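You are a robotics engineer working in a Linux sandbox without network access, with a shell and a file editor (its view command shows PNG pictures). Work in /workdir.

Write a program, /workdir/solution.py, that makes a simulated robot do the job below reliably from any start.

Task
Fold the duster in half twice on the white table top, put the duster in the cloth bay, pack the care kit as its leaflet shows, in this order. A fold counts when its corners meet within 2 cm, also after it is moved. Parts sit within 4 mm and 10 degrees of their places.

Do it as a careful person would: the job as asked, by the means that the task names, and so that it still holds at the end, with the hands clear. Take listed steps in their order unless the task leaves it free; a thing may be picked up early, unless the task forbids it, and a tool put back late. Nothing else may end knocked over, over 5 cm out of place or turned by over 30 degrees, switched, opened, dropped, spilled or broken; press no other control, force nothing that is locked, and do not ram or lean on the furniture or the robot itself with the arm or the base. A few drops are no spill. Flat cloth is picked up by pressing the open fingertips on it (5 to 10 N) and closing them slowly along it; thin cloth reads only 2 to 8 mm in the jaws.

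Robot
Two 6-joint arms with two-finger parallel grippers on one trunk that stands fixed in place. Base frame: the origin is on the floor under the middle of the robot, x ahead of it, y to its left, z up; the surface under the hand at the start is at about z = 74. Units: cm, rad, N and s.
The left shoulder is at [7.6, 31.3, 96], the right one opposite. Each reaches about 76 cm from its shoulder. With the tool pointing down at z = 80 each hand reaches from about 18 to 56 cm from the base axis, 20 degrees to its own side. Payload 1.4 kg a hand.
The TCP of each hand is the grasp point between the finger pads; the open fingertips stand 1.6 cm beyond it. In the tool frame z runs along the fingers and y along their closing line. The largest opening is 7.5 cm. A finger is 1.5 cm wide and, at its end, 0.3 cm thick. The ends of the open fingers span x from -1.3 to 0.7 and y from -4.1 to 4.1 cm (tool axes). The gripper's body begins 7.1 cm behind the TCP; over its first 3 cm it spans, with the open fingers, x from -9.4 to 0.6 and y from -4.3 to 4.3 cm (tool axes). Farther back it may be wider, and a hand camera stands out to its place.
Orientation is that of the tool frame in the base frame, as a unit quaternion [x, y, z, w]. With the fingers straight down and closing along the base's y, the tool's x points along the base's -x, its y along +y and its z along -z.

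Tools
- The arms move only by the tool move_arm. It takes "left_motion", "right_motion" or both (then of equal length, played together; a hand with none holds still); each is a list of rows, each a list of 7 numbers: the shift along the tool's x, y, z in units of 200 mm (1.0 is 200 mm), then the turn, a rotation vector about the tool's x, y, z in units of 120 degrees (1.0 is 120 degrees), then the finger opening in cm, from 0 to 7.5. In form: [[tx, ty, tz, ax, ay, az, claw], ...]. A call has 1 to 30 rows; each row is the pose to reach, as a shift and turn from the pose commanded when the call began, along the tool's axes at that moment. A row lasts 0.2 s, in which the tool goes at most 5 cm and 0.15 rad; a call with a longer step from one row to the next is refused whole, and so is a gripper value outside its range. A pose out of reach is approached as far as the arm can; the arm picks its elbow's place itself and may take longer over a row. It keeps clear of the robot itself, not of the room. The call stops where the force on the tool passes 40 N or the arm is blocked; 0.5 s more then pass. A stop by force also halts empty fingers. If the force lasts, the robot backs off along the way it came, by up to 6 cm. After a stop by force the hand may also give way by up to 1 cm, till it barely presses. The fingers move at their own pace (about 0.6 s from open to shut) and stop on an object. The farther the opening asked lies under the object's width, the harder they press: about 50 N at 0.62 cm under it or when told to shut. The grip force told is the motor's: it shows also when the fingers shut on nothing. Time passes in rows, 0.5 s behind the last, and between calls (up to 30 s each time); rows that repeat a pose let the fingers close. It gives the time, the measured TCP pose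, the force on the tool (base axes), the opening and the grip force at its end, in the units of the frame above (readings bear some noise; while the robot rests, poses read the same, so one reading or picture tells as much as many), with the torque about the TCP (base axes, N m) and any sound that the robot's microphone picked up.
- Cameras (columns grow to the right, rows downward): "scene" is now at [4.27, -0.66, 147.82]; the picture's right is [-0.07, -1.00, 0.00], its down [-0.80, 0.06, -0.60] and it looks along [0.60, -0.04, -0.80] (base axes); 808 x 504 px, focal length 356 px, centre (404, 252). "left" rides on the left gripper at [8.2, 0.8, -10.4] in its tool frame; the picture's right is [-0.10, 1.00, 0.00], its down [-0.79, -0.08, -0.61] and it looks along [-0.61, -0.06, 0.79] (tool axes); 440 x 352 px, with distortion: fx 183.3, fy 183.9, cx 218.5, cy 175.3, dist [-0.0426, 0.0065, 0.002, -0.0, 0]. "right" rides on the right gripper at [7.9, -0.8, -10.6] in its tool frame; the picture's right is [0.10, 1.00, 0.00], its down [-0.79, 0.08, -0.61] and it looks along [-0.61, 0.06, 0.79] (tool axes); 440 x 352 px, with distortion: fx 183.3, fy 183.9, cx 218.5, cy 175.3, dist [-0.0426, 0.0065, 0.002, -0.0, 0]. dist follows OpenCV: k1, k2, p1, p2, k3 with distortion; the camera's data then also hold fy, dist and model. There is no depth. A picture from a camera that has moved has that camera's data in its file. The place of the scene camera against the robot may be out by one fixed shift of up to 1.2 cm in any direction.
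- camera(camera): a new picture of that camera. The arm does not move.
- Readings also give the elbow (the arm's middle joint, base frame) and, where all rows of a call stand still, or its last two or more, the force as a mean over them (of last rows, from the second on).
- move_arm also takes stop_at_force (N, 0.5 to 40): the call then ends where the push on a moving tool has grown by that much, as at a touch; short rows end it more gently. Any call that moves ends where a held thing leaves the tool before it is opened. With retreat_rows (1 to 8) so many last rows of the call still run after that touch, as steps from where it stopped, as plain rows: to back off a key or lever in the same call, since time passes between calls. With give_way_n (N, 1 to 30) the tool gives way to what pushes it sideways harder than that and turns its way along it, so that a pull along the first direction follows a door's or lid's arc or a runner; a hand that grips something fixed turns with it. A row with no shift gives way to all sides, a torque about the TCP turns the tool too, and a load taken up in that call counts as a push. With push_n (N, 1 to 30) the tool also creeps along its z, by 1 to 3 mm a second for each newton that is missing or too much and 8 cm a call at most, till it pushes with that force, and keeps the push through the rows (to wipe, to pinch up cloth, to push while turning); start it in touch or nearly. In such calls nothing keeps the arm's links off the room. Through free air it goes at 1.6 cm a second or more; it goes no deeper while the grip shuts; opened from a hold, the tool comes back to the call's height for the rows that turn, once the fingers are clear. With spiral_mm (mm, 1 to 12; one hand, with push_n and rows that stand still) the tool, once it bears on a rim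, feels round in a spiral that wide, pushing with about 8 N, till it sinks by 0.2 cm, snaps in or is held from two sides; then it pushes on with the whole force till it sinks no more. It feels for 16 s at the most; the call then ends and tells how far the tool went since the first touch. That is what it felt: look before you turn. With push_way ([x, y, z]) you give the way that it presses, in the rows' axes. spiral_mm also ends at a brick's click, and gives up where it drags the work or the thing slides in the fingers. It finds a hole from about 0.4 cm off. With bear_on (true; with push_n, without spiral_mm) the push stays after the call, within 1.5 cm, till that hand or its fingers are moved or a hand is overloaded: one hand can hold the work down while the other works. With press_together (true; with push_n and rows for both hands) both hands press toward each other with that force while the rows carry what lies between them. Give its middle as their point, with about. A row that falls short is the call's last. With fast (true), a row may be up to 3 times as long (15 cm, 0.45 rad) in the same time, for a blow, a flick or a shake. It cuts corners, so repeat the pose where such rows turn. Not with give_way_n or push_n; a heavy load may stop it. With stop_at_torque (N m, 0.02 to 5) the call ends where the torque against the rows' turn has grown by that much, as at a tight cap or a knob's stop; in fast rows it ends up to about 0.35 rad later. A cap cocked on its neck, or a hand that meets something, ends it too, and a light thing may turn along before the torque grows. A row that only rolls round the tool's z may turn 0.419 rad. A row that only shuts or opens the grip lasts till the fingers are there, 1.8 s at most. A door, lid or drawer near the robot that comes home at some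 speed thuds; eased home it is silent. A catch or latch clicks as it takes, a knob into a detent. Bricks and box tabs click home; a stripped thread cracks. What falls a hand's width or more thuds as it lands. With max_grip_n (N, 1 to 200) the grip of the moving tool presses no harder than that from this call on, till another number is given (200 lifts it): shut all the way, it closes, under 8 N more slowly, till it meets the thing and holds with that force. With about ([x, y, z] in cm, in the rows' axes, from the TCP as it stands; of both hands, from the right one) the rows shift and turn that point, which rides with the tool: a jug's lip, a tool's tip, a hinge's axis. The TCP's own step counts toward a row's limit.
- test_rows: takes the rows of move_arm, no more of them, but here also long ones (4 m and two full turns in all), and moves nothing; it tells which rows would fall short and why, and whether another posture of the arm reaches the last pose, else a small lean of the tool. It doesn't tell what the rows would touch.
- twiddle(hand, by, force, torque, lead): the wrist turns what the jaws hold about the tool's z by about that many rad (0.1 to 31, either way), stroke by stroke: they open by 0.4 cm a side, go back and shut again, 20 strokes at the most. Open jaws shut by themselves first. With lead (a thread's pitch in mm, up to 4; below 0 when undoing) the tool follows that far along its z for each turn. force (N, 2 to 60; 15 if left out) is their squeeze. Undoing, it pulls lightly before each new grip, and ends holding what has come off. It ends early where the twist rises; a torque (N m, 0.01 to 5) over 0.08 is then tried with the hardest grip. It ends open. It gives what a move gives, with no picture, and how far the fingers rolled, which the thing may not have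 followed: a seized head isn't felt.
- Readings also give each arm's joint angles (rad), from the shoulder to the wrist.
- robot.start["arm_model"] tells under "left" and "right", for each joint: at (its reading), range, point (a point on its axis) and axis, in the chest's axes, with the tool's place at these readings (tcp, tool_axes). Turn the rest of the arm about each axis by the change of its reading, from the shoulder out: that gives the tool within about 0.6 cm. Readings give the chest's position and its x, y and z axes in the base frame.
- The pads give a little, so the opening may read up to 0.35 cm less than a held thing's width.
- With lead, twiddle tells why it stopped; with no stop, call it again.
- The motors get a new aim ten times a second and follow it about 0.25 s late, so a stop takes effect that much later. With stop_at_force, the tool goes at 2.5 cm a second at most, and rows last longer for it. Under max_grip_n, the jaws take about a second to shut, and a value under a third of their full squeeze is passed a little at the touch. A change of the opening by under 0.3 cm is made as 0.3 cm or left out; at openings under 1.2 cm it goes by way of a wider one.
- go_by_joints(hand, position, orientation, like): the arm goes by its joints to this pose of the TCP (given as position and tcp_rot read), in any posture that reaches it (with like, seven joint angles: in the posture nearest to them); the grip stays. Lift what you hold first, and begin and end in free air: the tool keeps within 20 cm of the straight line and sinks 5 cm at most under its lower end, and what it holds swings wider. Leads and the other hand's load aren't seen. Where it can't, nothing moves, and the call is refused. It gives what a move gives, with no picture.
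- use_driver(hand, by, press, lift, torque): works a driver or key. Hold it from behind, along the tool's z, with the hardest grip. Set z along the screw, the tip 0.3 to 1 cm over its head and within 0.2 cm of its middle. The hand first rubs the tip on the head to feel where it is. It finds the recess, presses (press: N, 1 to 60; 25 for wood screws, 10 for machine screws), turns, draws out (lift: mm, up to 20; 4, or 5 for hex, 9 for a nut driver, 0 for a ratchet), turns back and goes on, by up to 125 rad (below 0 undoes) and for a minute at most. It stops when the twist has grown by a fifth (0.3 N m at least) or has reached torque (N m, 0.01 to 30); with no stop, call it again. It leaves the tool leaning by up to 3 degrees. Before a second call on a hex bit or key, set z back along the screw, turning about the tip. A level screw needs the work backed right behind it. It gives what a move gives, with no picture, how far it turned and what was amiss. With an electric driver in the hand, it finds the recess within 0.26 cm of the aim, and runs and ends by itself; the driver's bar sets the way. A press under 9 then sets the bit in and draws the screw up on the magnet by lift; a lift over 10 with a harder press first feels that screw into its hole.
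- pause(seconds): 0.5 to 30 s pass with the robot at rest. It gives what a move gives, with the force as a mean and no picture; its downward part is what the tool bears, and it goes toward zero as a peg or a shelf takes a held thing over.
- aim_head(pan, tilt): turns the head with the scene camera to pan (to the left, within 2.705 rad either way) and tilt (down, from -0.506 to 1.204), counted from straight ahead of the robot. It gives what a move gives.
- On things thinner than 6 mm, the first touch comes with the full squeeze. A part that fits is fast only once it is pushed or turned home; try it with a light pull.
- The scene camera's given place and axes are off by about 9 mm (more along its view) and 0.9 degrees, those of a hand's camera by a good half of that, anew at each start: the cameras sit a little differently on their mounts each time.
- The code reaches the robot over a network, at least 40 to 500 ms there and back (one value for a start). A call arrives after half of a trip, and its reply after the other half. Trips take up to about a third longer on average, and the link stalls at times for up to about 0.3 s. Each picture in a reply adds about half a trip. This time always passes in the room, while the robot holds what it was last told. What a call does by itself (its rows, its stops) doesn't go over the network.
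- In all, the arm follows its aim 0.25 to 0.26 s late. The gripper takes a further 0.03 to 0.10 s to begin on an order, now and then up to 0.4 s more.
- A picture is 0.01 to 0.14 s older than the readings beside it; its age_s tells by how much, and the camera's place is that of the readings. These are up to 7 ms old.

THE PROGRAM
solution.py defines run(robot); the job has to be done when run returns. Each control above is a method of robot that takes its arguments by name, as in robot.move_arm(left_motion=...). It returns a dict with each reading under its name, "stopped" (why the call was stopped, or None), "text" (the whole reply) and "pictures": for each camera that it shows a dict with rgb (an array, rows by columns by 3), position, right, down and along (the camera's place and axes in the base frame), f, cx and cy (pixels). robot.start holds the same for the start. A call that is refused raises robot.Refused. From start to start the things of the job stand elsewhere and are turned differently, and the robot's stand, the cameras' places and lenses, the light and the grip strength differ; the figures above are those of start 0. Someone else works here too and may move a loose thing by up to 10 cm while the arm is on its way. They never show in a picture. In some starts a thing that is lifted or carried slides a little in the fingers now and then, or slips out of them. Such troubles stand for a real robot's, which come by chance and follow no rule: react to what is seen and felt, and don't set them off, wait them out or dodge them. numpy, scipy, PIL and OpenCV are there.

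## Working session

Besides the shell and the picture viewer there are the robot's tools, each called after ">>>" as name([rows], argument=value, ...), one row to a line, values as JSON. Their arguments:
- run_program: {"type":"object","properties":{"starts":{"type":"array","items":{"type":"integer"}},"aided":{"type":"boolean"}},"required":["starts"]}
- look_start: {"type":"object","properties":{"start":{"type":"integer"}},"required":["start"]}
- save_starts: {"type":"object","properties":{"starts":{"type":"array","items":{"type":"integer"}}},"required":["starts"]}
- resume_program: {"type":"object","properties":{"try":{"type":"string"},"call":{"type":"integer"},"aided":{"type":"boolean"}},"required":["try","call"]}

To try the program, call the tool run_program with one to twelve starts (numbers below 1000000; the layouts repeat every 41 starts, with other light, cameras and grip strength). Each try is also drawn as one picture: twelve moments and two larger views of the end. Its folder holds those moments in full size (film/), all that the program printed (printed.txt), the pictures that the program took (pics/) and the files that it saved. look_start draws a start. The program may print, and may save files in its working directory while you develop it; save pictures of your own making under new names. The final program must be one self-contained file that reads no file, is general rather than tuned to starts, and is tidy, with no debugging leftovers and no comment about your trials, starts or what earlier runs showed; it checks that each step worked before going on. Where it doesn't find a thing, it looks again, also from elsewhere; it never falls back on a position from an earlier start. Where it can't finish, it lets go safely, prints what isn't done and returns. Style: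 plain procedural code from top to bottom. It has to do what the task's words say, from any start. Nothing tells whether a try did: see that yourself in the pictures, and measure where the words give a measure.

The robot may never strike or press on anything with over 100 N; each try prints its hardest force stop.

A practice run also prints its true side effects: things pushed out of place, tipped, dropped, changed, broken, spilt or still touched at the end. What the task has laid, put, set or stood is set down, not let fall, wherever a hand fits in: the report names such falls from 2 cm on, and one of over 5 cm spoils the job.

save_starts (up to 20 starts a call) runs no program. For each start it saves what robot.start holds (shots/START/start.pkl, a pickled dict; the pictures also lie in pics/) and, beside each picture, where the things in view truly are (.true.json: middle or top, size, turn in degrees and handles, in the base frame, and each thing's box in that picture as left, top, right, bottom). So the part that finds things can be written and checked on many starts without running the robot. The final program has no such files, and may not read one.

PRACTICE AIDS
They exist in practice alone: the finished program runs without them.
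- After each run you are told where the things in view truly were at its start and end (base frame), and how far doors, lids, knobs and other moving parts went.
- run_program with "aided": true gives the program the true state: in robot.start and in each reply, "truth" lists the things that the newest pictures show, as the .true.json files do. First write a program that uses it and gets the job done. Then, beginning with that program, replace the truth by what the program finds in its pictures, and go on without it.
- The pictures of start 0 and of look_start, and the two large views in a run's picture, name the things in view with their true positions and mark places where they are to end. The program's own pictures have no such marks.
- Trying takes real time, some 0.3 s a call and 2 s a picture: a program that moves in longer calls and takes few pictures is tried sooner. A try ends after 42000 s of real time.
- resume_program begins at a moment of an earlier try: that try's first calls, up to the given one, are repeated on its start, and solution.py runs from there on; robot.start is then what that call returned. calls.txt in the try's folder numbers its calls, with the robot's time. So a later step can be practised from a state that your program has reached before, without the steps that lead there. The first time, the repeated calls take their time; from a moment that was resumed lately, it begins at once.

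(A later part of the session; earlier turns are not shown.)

```bash
cd /workdir/dev; sed -n 420,760p e_cloth.py
```

```text
    side, here = SIDE[hand], tip_of(hand)[:2]
    first, last = S["zone"] + [7, -16 * side], S["zone"] + [12, 18 * side]
    way = [(here, 8 + 2 * level_at(here)), (0.6 * here + 0.4 * (S["zone"] + [12, 0]), 28), (first + [2, 6 * side], 39), (first, 39),
           (0.9 * first + 0.1 * last, 34), (0.1 * first + 0.9 * last, 4), (last, 2)]
    return [holding(hand, spot, height, tool(-0.7 * side, 0.3)) for spot, height in way]


def lay_aside():
    """After a mishap: lays down in the zone what a hand still holds, and takes the hands away."""
    resync(*SIDE)
    holders = [hand for hand in SIDE if has_cloth(hand)]
    high = any(tip_of(hand)[2] > TABLE_Z + 8 for hand in holders)
    if len(holders) == 2 and high:
        travel(abreast([(2, 20), (20, 2)], max(11.0, norm(between_hands()) - 1)))
    empty = [hand for hand in SIDE if hand not in holders]
    S["grip"].update({hand: 3.0 for hand in empty})
    withdraw(empty)
    if len(holders) == 1 and high:
        travel({holders[0]: trailing_way(holders[0])})
    if holders:
        travel({hand: [raised(S["aim"][hand], min(0.0, TABLE_Z + level_at(tip_of(hand)[:2]) + 2 - tip_of(hand)[2]))]
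                for hand in holders})
        let_go(*holders)
    withdraw()


# ---------------------------------------------------------------- spreading the duster

def hanging_stations(x):
    """Stations that lift the duster from where the hands hold it till it hangs free at x."""
    here = (tip_of("left") + tip_of("right"))[0] / 2 - S["zone"][0]
    return [(0.85 * here + 0.15 * x, 13), (0.4 * here + 0.6 * x, 25), (x, HANGS + 4)]


def lay_out(span, length=None):
    """Lifts the duster by both hands and lays it down going away from the robot, so that its lower end trails.
    If it is not known how long it hangs, the hands first draw it taut."""
    first, last = (max(21.0 - S["zone"][0], -7), (1.5, 1.6)) if length else (-4.0, (3, 2.2))
    carry_cloth(abreast(hanging_stations(first), span))
    while span - norm(between_hands()) < 1.2 and span < 40 and not length:
        span += 2.5
        carry_cloth(abreast([(first, HANGS + 4)], span))
    if not length:
        span = norm(between_hands())
        length = HANGS - 6 * (span > 31)
    print("taut at", round(norm(between_hands()), 1), gap("left"), gap("right"))  # DEV
    # The lower end first only grazes the table, so that it trails and does not tuck under.
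    graze = [(first, length + 0.8)] * 4 + [(5, length - 0.9), (9, length - 3)]
    carry_cloth(abreast(graze + [(length + last[0], last[1])], span), 2.0)
    S["trailing"] = S["zone"]


def edge_hold(hand, corner, way, pitch, top_only):
    """The plan for taking an edge at its corner, or beside a dog-ear. With both fingertips on the cloth it takes only
    the top layer."""
    inset = corner["ear"] + 1 if corner.get("ear", 0) > 2.4 else INSET
    return corner_hold(hand, corner, way, pitch, *((inset + 0.6, 5.7, -0.5) if top_only else (inset, DEEP)))


def by_edge(outline, corners):
    """Hangs the duster by the corners of an edge that faces the robot. If it lay open, it is then folded in half;
    else it is laid out again."""
    top_only, pitch = openness(outline) < 0.6, pitch_for(norm(corners["left"]["tip"] - corners["right"]["tip"]) - 2 * INSET)
    holds = {hand: edge_hold(hand, corner, SIDE[hand], pitch, top_only) for hand, corner in corners.items()}
    if not fit_together(holds):
        return False
    top("edge", pts=[hold["spot"] for hold in holds.values()], outline=outline); print("EDGE", top_only)  # DEV
    if openness(outline) > 0.72: mark("edge%d" % _N[0])  # DEV
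    seen = [hold["corner"] for hold in take_up(holds).values()]
    length, span = norm(seen[0]["tip"] - seen[1]["tip"]), norm(between_hands())
    whole = openness(outline) > 0.72 and length > CLOTH - 0.6 and span > 25 and not any(corner.get("blunt", True) for corner in seen)
    print("   edge %.2f span %.2f" % (length, span), whole, gap("left"), gap("right"))  # DEV
    if not (whole and max(map(gap, SIDE)) < ONE_LAYER and first_fold(span + TAUT)):
        lay_out(span, HANGS - top_only)
        smooth_far_hem()
    return True


def smooth_far_hem():
    """Lets go of the hem by which the duster was laid out, and pats its corners flat."""
    held = (tip_of("left") + tip_of("right"))[:2] / 2
    slip_off(heading(0), min(5.0, S["table"][0] + 9 - held[0]))
    far = {hand: corner_in(look(hand), corner, 2.0) for hand, corner in end_corners(held + [HELD, 0], heading(0), CLOTH).items()}
    print("SMOOTH", tr())  # DEV
    if any(far.values()):
        pat({hand: corner for hand, corner in far.items() if corner})


def turn_out(near, far, holds, mirrored):
    """The near hand takes a corner, the other one the edge beside it. They hang the duster and lay it out sideways,
    so that the corner's other edge comes to face the robot."""
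    take_up(holds)
    side, span = SIDE[near], np.clip(norm(between_hands()), 17.0, 19.5)
    across, out = heading(-0.44 * side), heading(1.13 * side)
    inner = np.array([max(32.5, S["zone"][0] + 3), max(-10.0, S["table"][1] - 7) if near == "left" else 10.0])
    start, way = (inner - out * 2, out) if mirrored else (inner + out * (HANGS + 3), -out)

    def ways(stations):
        return {near: [holding(near, spot, height, tool(angle_of(across), 0.3)) for spot, height in stations],
                far: [holding(far, spot + span * across, max(height, 3.5), tool(bearing(far, spot + span * across)))
                      for spot, height in stations]}

    carry_cloth({hand: [raised(S["aim"][hand], 8.0)] for hand in SIDE})
    carry_cloth(ways([(start + 8 * way + [2, 0], HANGS + 6), (start, HANGS + 6)]))
    stations = ((0, HANGS + 1.5), (2, HANGS - 1), (HANGS + 1, 3.5), (HANGS + 4, 0.8))
    carry_cloth(ways([(start + way * gone, height) for gone, height in stations]))
    let_go(*SIDE, wide=5.0)
    S["trailing"] = start


def by_corner(outline, corner, way):
    """Takes a square corner and the straight edge that leaves it this way round."""
    leg = leg_of(outline, corner, way, 0, 26)
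    near, far = sorted(SIDE, key=lambda hand: SIDE[hand] * (leg[81] - corner["tip"])[1])
    at_corner = edge_hold(near, corner, way, 0.3, openness(outline) < 0.6)
    for k in (81, 89, 73, 95) if at_corner else ():
        spot = leg[k] + 3.0 * way * left_of(unit(leg[k + 8] - leg[k - 8]))
        holds = {near: at_corner, far: hold_at(far, spot, bearing(far, spot) + np.array([0, 0.5, -0.5, 1, -1]), 0.0)}
        if fit_together(holds):
            top("turn", pts=[hold["spot"] for hold in holds.values()], outline=outline); print("TURN", near, way)  # DEV
            turn_out(near, far, holds, way != SIDE[near])
            return True
    return False


def end_hold(hand, end, other):
    """The plan for pinching a point that sticks out, facing the other hand's point."""
    along = other - end["tip"]
    inward = unit(end["inward"] + 0.3 * unit(along))
    return hold_at(hand, end["tip"] + OFF_TIP * inward, [angle_of(inward + weight * unit(along)) for weight in (0.5, 2, 9)],
                   pitch_for(norm(along) - 4))


def by_ends(outline, left, right):
    """Takes two points that stick out and lays the duster out between them."""
    holds = {"left": end_hold("left", left, right["tip"]), "right": end_hold("right", right, left["tip"])}
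    if not fit_together(holds):
        return False
    top("ends", pts=[hold["spot"] for hold in holds.values()], outline=outline); print("ENDS")  # DEV
    take_up(holds)
    lay_out(max(norm(between_hands()) - 1, 15.0))
    let_go(*SIDE)
    return True


def by_point(outline, edge, inward):
    """One hand takes the top layer near the border and draws the duster across the zone. The other one takes the
    corner that trails, and both lay it out."""
    for hand in sorted(SIDE, key=lambda hand: norm(edge - BASE[hand][:2]) + 15 * SIDE[hand] * inward[1]):
        hold = hold_at(hand, edge + 4.2 * inward, angle_of(inward) + np.array([0, 0.5, -0.5, math.pi, 1, -1]), 0.1, 4.6)
        if hold:
            break
    else:
        return False
    top("trail", pts=[hold["spot"]], outline=outline); print("TRAIL")  # DEV
    take_up({hand: hold})
    carry_cloth({hand: trailing_way(hand)}, 3.5)
    other, held = other_hand(hand), tip_of(hand)[:2]
    tail = max(corners_of(see_cloth("tail")), key=lambda end: norm(end["tip"] - held), default=None)
    hold = tail and norm(tail["tip"] - held) > 18 and end_hold(other, tail, held)
    if hold and gap(hand) < 0.45:
        take_up({other: hold})
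        lay_out(max(norm(between_hands()) - 1, 15.0))
        let_go(*SIDE)
    else:
        let_go(hand)
        S["trailing"] = tail["tip"] if tail else S["zone"]
    return True


def near_corners(outline):
    """The corners that face the robot if the duster lies nearly square, whether they show or not; else None."""
    middle, angle, length, width = rectangle_of(outline)
    ahead = heading(wrap(angle, math.pi / 2))
    across = np.ptp(outline @ left_of(ahead))
    if openness(outline) < 0.7 or area_of(outline) < 0.85 * length * width or abs(across - CLOTH) > 1.5:
        return None
    corners = end_corners(middle + ahead * (((outline - middle) @ ahead).min() + 0.3), -ahead, across - 0.6)
    return {hand: dict(corner, ear=math.sqrt(2) * np.linalg.norm(outline - corner["tip"], axis=1).min())
            for hand, corner in corners.items()}


def ways_to_spread(outline):
    """What the duster might be taken by: (merit, the step, its arguments)."""
    corners, middle, is_open, found = corners_of(outline), outline.mean(0), openness(outline) > 0.33, []
    for first in corners:
        from_tail, flaw = norm(first["tip"] - S["trailing"]), min(first["flaw"], 1.5)
        found.append((8 + 25 * (not is_open) + 0.5 * norm(first["tip"] - middle) - 0.2 * from_tail - 2 * flaw, by_point,
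                      (first["tip"], unit(first["inward"] + unit(middle - first["tip"])))))
        for way in (1, -1):
            rough = line_of(leg_of(outline, first, way, 1, 21))[2]
            if flaw < 1 and rough < 0.55 and is_open:
                found.append((39 - 8 * flaw - 0.3 * from_tail - 10 * rough, by_corner, (first, way)))
        for second in corners:
            between, along = first["tip"] - second["tip"], (second["index"] - first["index"]) % len(outline) * SPACING
            length, flaws = norm(between), (flaw, min(second["flaw"], 1.5))
            if unit(between)[1] > 0.5 and length > 17:
                merit = min(length, 28) - 4 * sum(flaws) - 0.3 * (first["tip"] + second["tip"] - 2 * middle)[0]
                found.append((merit - 10 * (along > length + 8 and openness(outline) > 0.6), by_ends, (first, second)))
                if max(flaws) < 1.1 and 24.5 < length < CLOTH + 1.4 and 21 < along < length + 1.5 and openness(outline) > 0.45:
                    merit = 65 if length > CLOTH - 1.2 else 40
                    found.append((merit - sum(flaws), by_edge, ({"left": first, "right": second},)))
    if near_corners(outline):
        found.append((52, by_edge, (near_corners(outline),)))
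    for k in range(0, len(outline), 16):
        found.append((0.0, by_point, (outline[k - 4], left_of(unit(outline[k] - outline[k - 8])))))
    return found


def spread_more(outline, chance):
    """Makes the most promising step towards a duster that hangs by one hem; chance varies the choice."""
    def rank(way):
        return chance * S["dice"].normal() - way[0] + 15 * (way[1] is not by_corner and way[1].__name__ == S["last step"])

    for _, step, arguments in sorted(ways_to_spread(outline), key=rank):
        if step(outline, *arguments):
            S["last step"] = step.__name__
            return
    raise Failed("the duster lies out of reach")


# ---------------------------------------------------------------- folding

# How far short of the far end, and how high, the hands pass as they lay half of the duster down and turn back over it.
FOLDING = [(1, HANGS - 0.9), (5, 23), (10.5, 20), (15, 17.3), (18.3, 14.5), (16, 11), (13, 9.2), (9.5, 6.3, 0.3 * TRAIL)]


def end_corners(end, outward, width):
    """By hand, the corners of an end of this width as they should be."""
    along = left_of(outward) * np.sign(outward[0])
    return {hand: {"tip": end + side * width / 2 * along, "inward": unit(-outward - side * along), "legs": 7.0}
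            for hand, side in SIDE.items()}


def open_along(way, steps, hands=tuple(SIDE)):
    """Lets go of what was laid down going this way. The fingers on that side keep their place while the others open;
    each step gives the opening, and how far the hands have gone on and up."""
    start, frames = {hand: S["aim"][hand] for hand in hands}, []
    for opening, ahead, up in steps:
        frames.append({})
        for hand, (p, R) in start.items():
            tip = placed(TIP, (p, R)) + R[:, 1] * np.sign(R[:2, 1] @ -way) * opening / 2 + at(way * ahead, up)
            frames[-1][hand] = (*holding(hand, tip[:2], tip[2] - S["felt table"][hand], R), opening)
    play(frames)


def slip_off(way, reach=5.0):
    """The fingers open a little as they go on, so that the hem unrolls between them and slides out."""
    steps = [(0.7, 0.6, 0)] + [(1.5, ahead, 0) for ahead in np.arange(1.4, reach, 0.67)]
    open_along(way, steps + [(3.0, reach + 0.3, 1.0), (4.5, reach + 0.3, 3.5)])


def lay_on(far, span):
    """Lays the hem that the hands hold on the far corners. Gives these as last seen."""
    ahead = -left_of(unit(far["left"]["tip"] - far["right"]["tip"]))
    for stations in ([(HELD + 3.0, 3.1, TRAIL)] * 2, [(HELD + 0.8, 1.6, TRAIL)] + [(HELD, 1.1, TRAIL)] * 2):
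        ends = {hand: corner["tip"] + (S["aim"][hand][0] - S["pose"][hand][0])[:2] * [0, 1] for hand, corner in far.items()}
        carry_cloth(facing((ends["left"] + ends["right"]) / 2, ahead, span, stations), 1.2)
        if len(stations) == 2:
            far = {hand: corner_in(look(hand), dict(corner, legs=4.75), 1.5, CLOTH_Z + 0.2) or corner for hand, corner in far.items()}
    for hand in SIDE: keep(look(hand), "down"); print("DOWN", hand, "tip-far", (tip_of(hand)[:2] - far[hand]["tip"]) @ np.array([ahead, left_of(ahead)]).T, tr() and [(np.array(c) + at(gauge(), 0) - tip_of(hand)).round(1).tolist() for c in tr()[0] if norm(c - tip_of(hand)) < 7])  # DEV
    slip_off(ahead)
    return far, ahead


def pat(corners):
    """A pinch leaves a corner curled. The shut fingertips brush these corners outwards and hold them flat."""
    def poses(inside, height):
        return {hand: holding(hand, corner["tip"] + inside * corner["inward"], levels[hand] + height, tool(-0.5 * SIDE[hand]))
                for hand, corner in corners.items()}

    def run_through(stations, step):
        play(rows_through([{hand: (*pose, 0.0) for hand, pose in poses(*station).items()} for station in stations], step))

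    levels = {hand: level_at(corner["tip"]) for hand, corner in corners.items()}
    S["grip"].update({hand: 0.0 for hand in corners})
    travel({hand: [pose] for hand, pose in poses(5.5, 4.0).items()})
    run_through([(5.5, 1.2)] + [(5.5, -0.4)] * 3, 1.0)
    levels = {hand: tip_of(hand)[2] - S["felt table"][hand] for hand in corners}
    print("   pat levels", levels, [S["last"][hand + "_ft_force"] for hand in corners])  # DEV
    run_through([(5.5, 0.9), (5.5, 0.7), (0.8, 0.6)], 0.7)
    patted("swept", corners)  # DEV
    run_through([(0.8, 1.5), (2.5, 4.0)], 1.5)
    corners = {hand: corner_in(look(hand), corner, 3.0, CLOTH_Z + level_at(corner["tip"])) or corner for hand, corner in corners.items()}
    run_through([(1.3, 2.5)] + [(0.8, -0.6)] * 15, 1.0)
    patted("held", corners)  # DEV
    run_through([(0.8, 1.0), (1.5, 4.0)], 1.5)
    patted("free", corners)  # DEV


def first_fold(span):
    """With a hem in the hands: hangs the duster, lays its lower half down towards the robot and the hem on its far
    end. Tells whether that end came to lie flat; if not, the hands still hold the duster."""
    end = np.array([max(43.0, S["zone"][0] + 14.5), max(0.5, S["zone"][1])])
    carry_cloth(abreast(hanging_stations(end[0] + 8 - S["zone"][0]), span))
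    carry_cloth(facing(end, heading(0), span, [(-8, HANGS + 2)] + [(-8, HANGS + 0.8)] * 4 + FOLDING), 1.5)
    far = {hand: corner_in(look(hand), corner, 4.0) for hand, corner in end_corners(end, heading(0), CLOTH).items()}
    between = all(far.values()) and far["left"]["tip"] - far["right"]["tip"]
    print("FAR", between, norm(between), tr())  # DEV
    if abs(norm(between) - CLOTH - 0.3) > 1.3 or abs(between[0]) > 1.5 or min(corner["fit"] for corner in far.values()) < 0.72:
        return False
    far, ahead = lay_on(far, span)
    S["folds"] = 1
    for hand in SIDE: keep(look(hand), "laid" + hand)  # DEV
    print("LAID", strip_err(ahead))  # DEV
    pat(far)
    S["askew"] = not layers_meet(far, 1.9, 1.9)
    return True


def unfold(outline):
    """Takes the top layer of a first fold that has gone wrong and lays the duster out again."""
    middle, angle, length, width = rectangle_of(outline)
    ahead = heading(angle + math.pi / 2)
    holds = {hand: corner_hold(hand, corner, -SIDE[hand], pitch_for(length - 5), 2.5, 6.6, -2.0)
             for hand, corner in end_corners(middle + ahead * width / 2, ahead, length).items()}
    print("UNFOLD")  # DEV
    if fit_together(holds):
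        take_up(holds)
        lay_out(norm(between_hands()), HANGS - 2.2)
        smooth_far_hem()


def turn_strip(outline):
    """Presses both hands on the duster that is folded once and turns it on the table till it points ahead."""
    middle, first, _, _ = rectangle_of(outline)
    goal, frames = np.array([max(49.0, S["zone"][0] + 17), -1.5]), []
    for share in [0] * 5 + list(np.linspace(0, 1, 20)) + [1] * 2:
        angle, centre = first - share * (first + 0.08 * np.sign(first)), middle + share * (goal - middle)
        frames.append({hand: holding(hand, centre - side * 9 * heading(angle), 0.5, rot([-0.3 * side * math.cos(angle), 0, 0])
                                     @ tool(angle + 0.455 - 0.925 * side)) for hand, side in SIDE.items()})
    S["grip"].update({hand: 0.0 for hand in SIDE})
    approach({hand: raised(pose, 4.0) for hand, pose in frames[0].items()})
    if play(rows_through([{hand: (*raised(pose, up), 0.0) for hand, pose in frames[0].items()} for up in (1.5, 0.3, 0.3)], 2.0)):
        press([{hand: (p - at(give_of(hand, (p, R)), 0) * min(k / 4, 1), R, 0.0) for hand, (p, R) in frame.items()}
               for k, frame in enumerate(frames)], 4)
    travel({hand: [(S["aim"][hand][0] + [0, side, 3.0], S["aim"][hand][1])] for hand, side in SIDE.items()}, 2.0)


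def at_hem(ahead, trail, pitch):
    return rot(at(left_of(ahead) * trail, 0)) @ tool(angle_of(ahead) - math.pi / 2, pitch)
```

```bash
cd /workdir/dev; sed -n 760,1045p e_cloth.py
```

```text
    return rot(at(left_of(ahead) * trail, 0)) @ tool(angle_of(ahead) - math.pi / 2, pitch)


def at_crease(ahead, trail, yaw):
    return rot(at(left_of(ahead) * trail, 0)) @ rot(at(0.45 * ahead, 0)) @ tool(angle_of(ahead) + yaw)


def take_both_layers(corners, ahead):
    """Takes the near end of the strip. A scoop would leave the lower of the two loose corners lying. So the right hand
    lifts the crease, and the left one slides a finger under both hems beside the corners that still lie."""
    def crease_up(share):
        spot = crease + share ** 2 * (3.0 * ahead + 3.0 * along)
        return holding("right", spot, 8.4 * share, at_crease(ahead, 0.4 * share ** 2, 0.0), ahead)

    def under_hem(depth, height, opening=6.0):
        R = at_hem(ahead, -0.6, 0.6)
        lower_tip = at(corner + depth * ahead - 3.7 * along, TABLE_Z + height) + behind
        return lower_tip + R[:, 1] * np.sign(R[:2, 1] @ ahead) * opening / 2 - R @ TIP, R, float(opening)

    along, corner, behind = left_of(ahead), corners["left"]["tip"], np.zeros(3)
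    hold = corner_hold("right", corners["right"], 1, 0.12, 2.7, 2.6)
    if hold is None:
        raise LostHold
    corner = corner + take_up({"right": hold}, layers=2)["right"]["corner"]["tip"] - corners["right"]["tip"]
    crease, S["grip"]["left"] = tip_of("right")[:2], 6.0
    carry_cloth({"right": [crease_up(share) for share in (0.35, 0.6, 0.8, 1, 1)]}, 1.0)
    outline = see_cloth("tent")
    moved = max(outline[np.linalg.norm(outline - corner, axis=1) < 5], default=corner,
                key=lambda point: point @ (0.38 * along - 0.92 * ahead)) - corner
    corner = corner + along * (moved @ along) + ahead * np.clip(moved @ ahead - 0.55, -2.0, 0.6)
    print("TENT", (corner - corners["left"]["tip"]) @ np.array([ahead, along]).T, tr() and sorted([((np.array(c[:2]) + gauge() - corner) @ np.array([ahead, along]).T).round(1).tolist() for c in tr()[0]], key=norm)[:2])  # DEV
    p, R, _ = under_hem(-1.5, 4.0)
    approach({"left": (p + at(5 * along, 0), R)})
    play(rows_through([{"left": under_hem(-1.5, height)} for height in (3.5, 2.0, 2.0, 2.0)], 1.0))
    behind = np.clip(S["aim"]["left"][0] - S["pose"]["left"][0], -1.5, 1.5)
    print("behind", behind); show("ready", ahead)  # DEV
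    play(rows_through([{"left": under_hem(depth, 1.1)} for depth in (-0.7, 1.6, 1.6)], 0.8))
    show("in", ahead)  # DEV
    for height in (1.1, 1.6):
        if play([{"left": under_hem(1.6, height, opening)} for opening in (*np.arange(gap("left"), 0.6, -0.4), 0, 0, 0)]):
            break
    show("shut", ahead)  # DEV
    if not all(map(has_cloth, SIDE)) or gap("left") > 0.3:
        play(rows_through([{"left": under_hem(-3, 4.0, 3.0)}], 0.5))
        travel({"right": [crease_up(share) for share in (0.8, 0.6, 0.4, 0.15)]}, 1.0)
        raise LostHold


def with_strip(corner, span, stations):
    """The ways of the hands that hold the strip's end, through stations: how far short of this far left corner, how
    high, and how much the fingers trail. The twist of the crease in the right hand takes up some cloth."""
    ahead = heading(angle_of(corner["inward"]) + 0.75 * math.pi)
    twist = max(-1.1, -1.2 - angle_of(ahead))
    left = corner["tip"] - 4.2 * left_of(ahead)
    right = left - span * left_of(ahead)
    return {"left": [holding("left", left - short * ahead, height, at_hem(ahead, trail, 0.3), ahead)
                     for short, height, trail in stations],
            "right": [holding("right", right - short * ahead, 0.85 * height, at_crease(ahead, max(trail, 0.4), twist), ahead)
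                      for short, height, trail in stations]}


def second_fold(outline):
    """Folds the strip into a square: takes its near end, draws the strip into reach, and lays that end on the far one."""
    middle, angle, length, width = rectangle_of(outline)
    ahead = heading(angle)
    corners = end_corners(middle - ahead * length / 2, -ahead, width)
    set_layers(ahead); S["P0"] = corners["left"]["tip"]; print("START", layers(ahead))  # DEV
    take_both_layers(corners, ahead)
    S["askew"], span = True, norm(tip_of("left") - tip_of("right")) + TAUT
    drawn = max(42.0, S["zone"][0] + 14) - corners["left"]["tip"][0]
    far = {"tip": corners["left"]["tip"] + drawn * ahead, "inward": heading(angle - 0.75 * math.pi), "legs": 4.75}
    carry_cloth(with_strip(far, span, [(drawn - 4, 6.5, -0.2), (13, 12.5, 0), (18.5, 15.8, 0)]), 1.5)
    for reach, stations in ((7.0, [(16, 11.8, 0), (12, 10.2, 0.1), (8.5, 7.6, 0.35)]), (2.5, [(4.7, 4.2, TRAIL)] * 2),
                            (1.5, [(2.4, 2.4, TRAIL)] + [(2.2, 1.4, TRAIL)] * 2)):
        show("lay", ahead)  # DEV
        seen = corner_in(look("left"), far, reach, CLOTH_Z + 0.3)
        far = seen or far
        behind = (S["aim"]["left"][0] - S["pose"]["left"][0])[:2] * [0, 1]
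        carry_cloth(with_strip(dict(far, tip=far["tip"] + behind), span, stations), 1.3)
    show("down", ahead)  # DEV
    ahead = heading(angle_of(far["inward"]) + 0.75 * math.pi)
    open_along(ahead, [(0.8, 0.4, 0), (1.6, 1, 0), (2.4, 1.6, 0), (3.2, 2.2, 0.2), (4, 3, 0.6), (4, 3.5, 1.6), (4, 3.8, 3), (4, 3.8, 4)])
    S.update({"folds": 2, "open corner": angle_of(-far["inward"])})
    keep(look("left"), "Lreleased"); print("RELEASED", layers(ahead))  # DEV
    withdraw(["right"])
    S["askew"] = not layers_meet({"left": far}, 2.45, 2.8)


# ---------------------------------------------------------------- putting the duster in the bay

# The way of the fingers that tow the duster over the rim: x and y from the middle of the bay, and the height.
TOWING = [(-9.2, 14.5, 6), (-7.6, 10.7, 7), (-5.6, 6.9, 6.5), (-1.8, 1.1, 5.2), (1.2, -2.2, 3.4), (5.5, -5.9, 1.6)]


def diagonal_of(outline):
    """The middle of the folded duster, and the way from there to its open corner."""
    middle, angle, length, width = rectangle_of(outline)
    S["open corner"] += wrap(angle + math.pi / 4 - S["open corner"], math.pi / 2)
    out = heading(S["open corner"])
    return middle, out * (width + length) / math.sqrt(8)


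def from_bay(x, y):
    return placed(np.array([BAY_X + x, y, 0]), S["caddy"])[:2]


def beside_bay():
    """Where the middle of the folded duster lies before it is towed into the bay."""
    return np.maximum(from_bay(-14, 24.5), [27.0, -math.inf])


def turn_to_bay():
    """How far the folded duster has to turn for the corner where its creases meet to point at the bay."""
    return wrap(angle_of(S["caddy"][1][:, 0]) + 2.21 - S["open corner"])


def is_beside_bay(outline):
    middle, _ = diagonal_of(outline)
    return norm(middle - beside_bay()) < 4.5 and abs(turn_to_bay()) < 0.4


def slide_to_bay(outline):
    """Presses the open fingertips on the folded duster and slides it beside the bay."""
    middle, diagonal = diagonal_of(outline)
    turn = turn_to_bay()
    poses = [holding("right", middle + share * (beside_bay() - middle), 0.7,
                     tool(bearing("right", (middle + beside_bay()) / 2) + turn * (share - 0.5)))
             for share in list(np.linspace(0, 1, 27)) + [1] * 3]
    S["grip"]["right"] = 7.0
    approach({"right": raised(poses[0], 4.0)})
    if play(rows_through([{"right": (*raised(poses[0], up), 7.0)} for up in (1.5, 0.5, 0.5)], 2.0)):
        bear_evenly({"right": poses[0]}, 4)
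        p0, R0 = S["aim"]["right"]
        press([{"right": (p + p0 - poses[0][0], R0 @ poses[0][1].T @ R, 7.0)} for p, R in poses], 4)
        S["open corner"] += turn
    st("right", "slid")  # DEV
    straight("right", *raised(S["aim"]["right"], 5.0), step=1.5)


def stow(outline):
    """Scoops up the corner where both creases meet, which holds all layers alike, and tows the duster into the bay."""
    middle, diagonal = diagonal_of(outline)
    inward, depth = unit(diagonal), 5.0
    hold = hold_at("right", middle - diagonal + inward * (depth - OUTSIDE) / 2,
                   angle_of(inward) - math.pi / 2 + np.array([0, 0.2, -0.2, -0.4]), 0.1, depth + OUTSIDE,
                   {"tip": middle - diagonal, "inward": inward}, inward)
    if hold is None:
        raise LostHold
    R, turn = take_up({"right": hold}, 8, 4)["right"]["pose"][1], turn_to_bay() + 0.1
    watch("right", "got"); print("GOT", layers(heading(S["open corner"] - math.pi / 4)))  # DEV
    way = [holding("right", tip_of("right")[:2] - 2 * inward, 3.0, R)]
    way += [holding("right", from_bay(x, y), height, rot([0, 0, turn]) @ R) for x, y, height in TOWING]
    carry_cloth({"right": way}, 1.3)
    S.update({"folds": 3, "open corner": S["open corner"] + turn})
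    watch("right", "tow"); print("TOW", layers(heading(S["open corner"] - math.pi / 4)))  # DEV
    steps = [(opening, 0.8 * opening, 0) for opening in (0.6, 1.2, 1.8, 2.4, 3, 3)] + [(3, 2.4, up) for up in (1.5, 3, 5, 7)]
    open_along(-heading(S["open corner"]), steps, ["right"])


def corner_views(corners):
    """Close pictures of these corners, from outside and from so low down that the edges of the layers show."""
    poses = {}
    for hand, corner in corners.items():
        spot = corner["tip"] + 6.5 * corner["inward"]
        yaw = bearing(hand, spot) + np.clip(wrap(angle_of(corner["inward"]) - bearing(hand, spot)), -1.7, 1.7)
        poses[hand] = holding(hand, spot, 2.4 + 8 * level_at(spot), tool(yaw, 0.62 - 0.5 * level_at(spot)))
        S["grip"][hand] = OPEN
    if all(norm(pose[0] - S["aim"][hand][0]) < 12 for hand, pose in poses.items()):
        travel({hand: [raised(pose, 1.5), pose, pose] for hand, pose in poses.items()})
    else:
        approach(poses)
    return {hand: look(hand) for hand in corners}


def edge_marks(light):
    """Where this even picture of a corner shows sharp lines; those along its rows or columns may be faint."""
    detail, marks = cv2.GaussianBlur(light, (0, 0), 1.5) - cv2.GaussianBlur(light, (0, 0), 3.2), 0
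    for across, down, least in ((0.1, 0.1, 0.014), (12, 0.1, 0.011), (0.1, 12, 0.011)):
        drawn_out = cv2.GaussianBlur(detail, (0, 0), sigmaX=across, sigmaY=down)
        contrast = cv2.GaussianBlur(np.hypot(drawn_out, 3 * np.hypot(*np.gradient(drawn_out))), (0, 0), 1.5)
        crest = contrast > 0.7 * cv2.dilate(contrast, np.ones((15, 15))) * (across != down)
        marks |= np.uint8(crest & (contrast > max(least, 2.6 * np.median(contrast[100:, 100:]))))
    _, labels, sizes, _ = cv2.connectedComponentsWithStats(marks)
    return marks * (sizes[:, 2:4].max(1) > 24)[labels]


def corner_patch(view, image, corner, z):
    """An even grid round a corner, with its rows and columns along the legs, and what the image shows there."""
    legs = np.array([heading(angle_of(corner["inward"]) + side * math.pi / 4) for side in (1, -1)])
    spots = corner["tip"] + np.dstack(np.meshgrid(*[np.arange(-2, 8, 0.05)] * 2)) @ legs
    return spots, sample(image, project(view, np.dstack([spots, np.full(spots.shape[:2], z)])))


def top_corner(view, corner, z):
    """The corner of the top layer: the nearest point to the outline's corner that can be reached from well inside
    without crossing an edge."""
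    spots, light = corner_patch(view, np.log(np.float32(view["rgb"]) + 10) @ np.float32([0.4, 0.4, 0.2]), corner, z)
    smooth = cv2.erode(1 - edge_marks(light), np.ones((31, 31)), borderValue=0)
    smooth[:45] = smooth[:, :45] = 0
    labels = cv2.connectedComponents(smooth)[1]
    inner = labels[140:, 140:]
    if not inner.any():
        return spots[-1, -1]
    top = cv2.dilate(np.uint8(labels == np.bincount(inner[inner > 0]).argmax()), np.ones((43, 43)))
    return spots[top > 0][np.linalg.norm(spots[top > 0] - corner["tip"], axis=1).argmin()]


def outer_tips(view, corner, z):
    """The tips of the layers that stick out the most on either side of this corner."""
    spots, strength = corner_patch(view, cv2.GaussianBlur(view["tones"][..., :2].sum(2), (0, 0), 0.7), corner, z)
    cloth = np.uint8(strength >= 0.6 * np.median(strength[50:140, 50:140]) + 0.4 * np.median(strength[:25]))
    labels = cv2.connectedComponents(cv2.morphologyEx(cloth, cv2.MORPH_OPEN, np.ones((11, 11))))[1]
    spots = spots[labels == np.bincount(labels[50:140, 50:140].ravel()).argmax()]
    return [spots[(spots @ heading(angle_of(corner["inward"]) + turn)).argmin()] for turn in (-0.44, 0.44)]


def layers_meet(corners, apart, over=math.inf):
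    """Whether at these corners the tips of the layers that show lie less than apart from each other, and the top one
    less than over from where the corner is given."""
    views, meet = corner_views(corners), True
    for hand, corner in corners.items():
        z = CLOTH_Z + 0.2 + level_at(corner["tip"] + 5 * corner["inward"])
        seen = corner_in(views[hand], dict(corner, legs=6.0), 3.0, z)
        tips = seen and [top_corner(views[hand], seen, z), seen["tip"], *outer_tips(views[hand], seen, z)]
        meet &= bool(seen and max(norm(a - b) for a in tips for b in tips) < apart and norm(tips[0] - corner["tip"]) < over)
        checked(hand, views[hand], corners, seen, tips)  # DEV
    meet = oracle(meet)  # DEV
    return meet


def open_corner(outline):
    middle, diagonal = diagonal_of(outline)
    return {"tip": middle + diagonal, "inward": -unit(diagonal)}


def is_strip(outline):
    _, _, length, width = rectangle_of(outline)
    print("is_strip", width, length, area_of(outline) / (width * length))  # DEV
    return 13.9 < width < 15.7 and 28 < length < 31.5 and area_of(outline) > 0.9 * width * length


def is_square(outline):
    _, _, length, width = rectangle_of(outline)
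    print("is_square", width, length, area_of(outline) / (width * length))  # DEV
    return 13.2 < width and length < 17 and area_of(outline) > 0.77 * width * length


def is_in_bay(outline):
    return np.abs(in_caddy_frame(outline) - [BAY_X, 0]).max() < BAY_HALF + 0.6


# ---------------------------------------------------------------- the cloth's place

def choose_zone():
    """The middle of the near end of the patch of table on which the duster is spread."""
    x, y = S["table"]
    S["zone"] = np.array([max(25.0, x - 33), max(y + 1.5, -1.5)])
    S["felt table"] = {hand: TABLE_Z for hand in SIDE}


def in_zone(spots, extra=0.0):
    x, y = (spots - S["zone"]).T
    return (x < 40 + extra) & (y < 26 + extra)


def note_duster(outline):
    (x, y), sizes, angle = cv2.minAreaRect(np.float32(outline))
    S["duster"] = ((np.array([x, y, TABLE_Z]), rot([0, 0, math.radians(angle)])), np.append(sizes, 4.4) / 2, False)


def clear_zone():
    """Stands the parts that are in the duster's way farther to the left."""
    for _ in range(16):
        check_parts()
        extra = {name: 5.0 if name == "bottle" else PARTS[name]["size"][0] / 2 - 1 for name in S["parts"]}
        names = [name for name, pose in S["parts"].items() if in_zone(pose[0][:2], extra[name])]
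        names.sort(key=lambda name: (name != "bottle", norm(S["parts"][name][0][:2] - BASE["left"][:2])))
        if not any(shift_part("left", name, S["zone"] + [8, 40], lambda spots: ~in_zone(spots, extra[name] + 1.5))
                   for name in names):
            print("zone left with", names)  # DEV
            break
        park("left")
```

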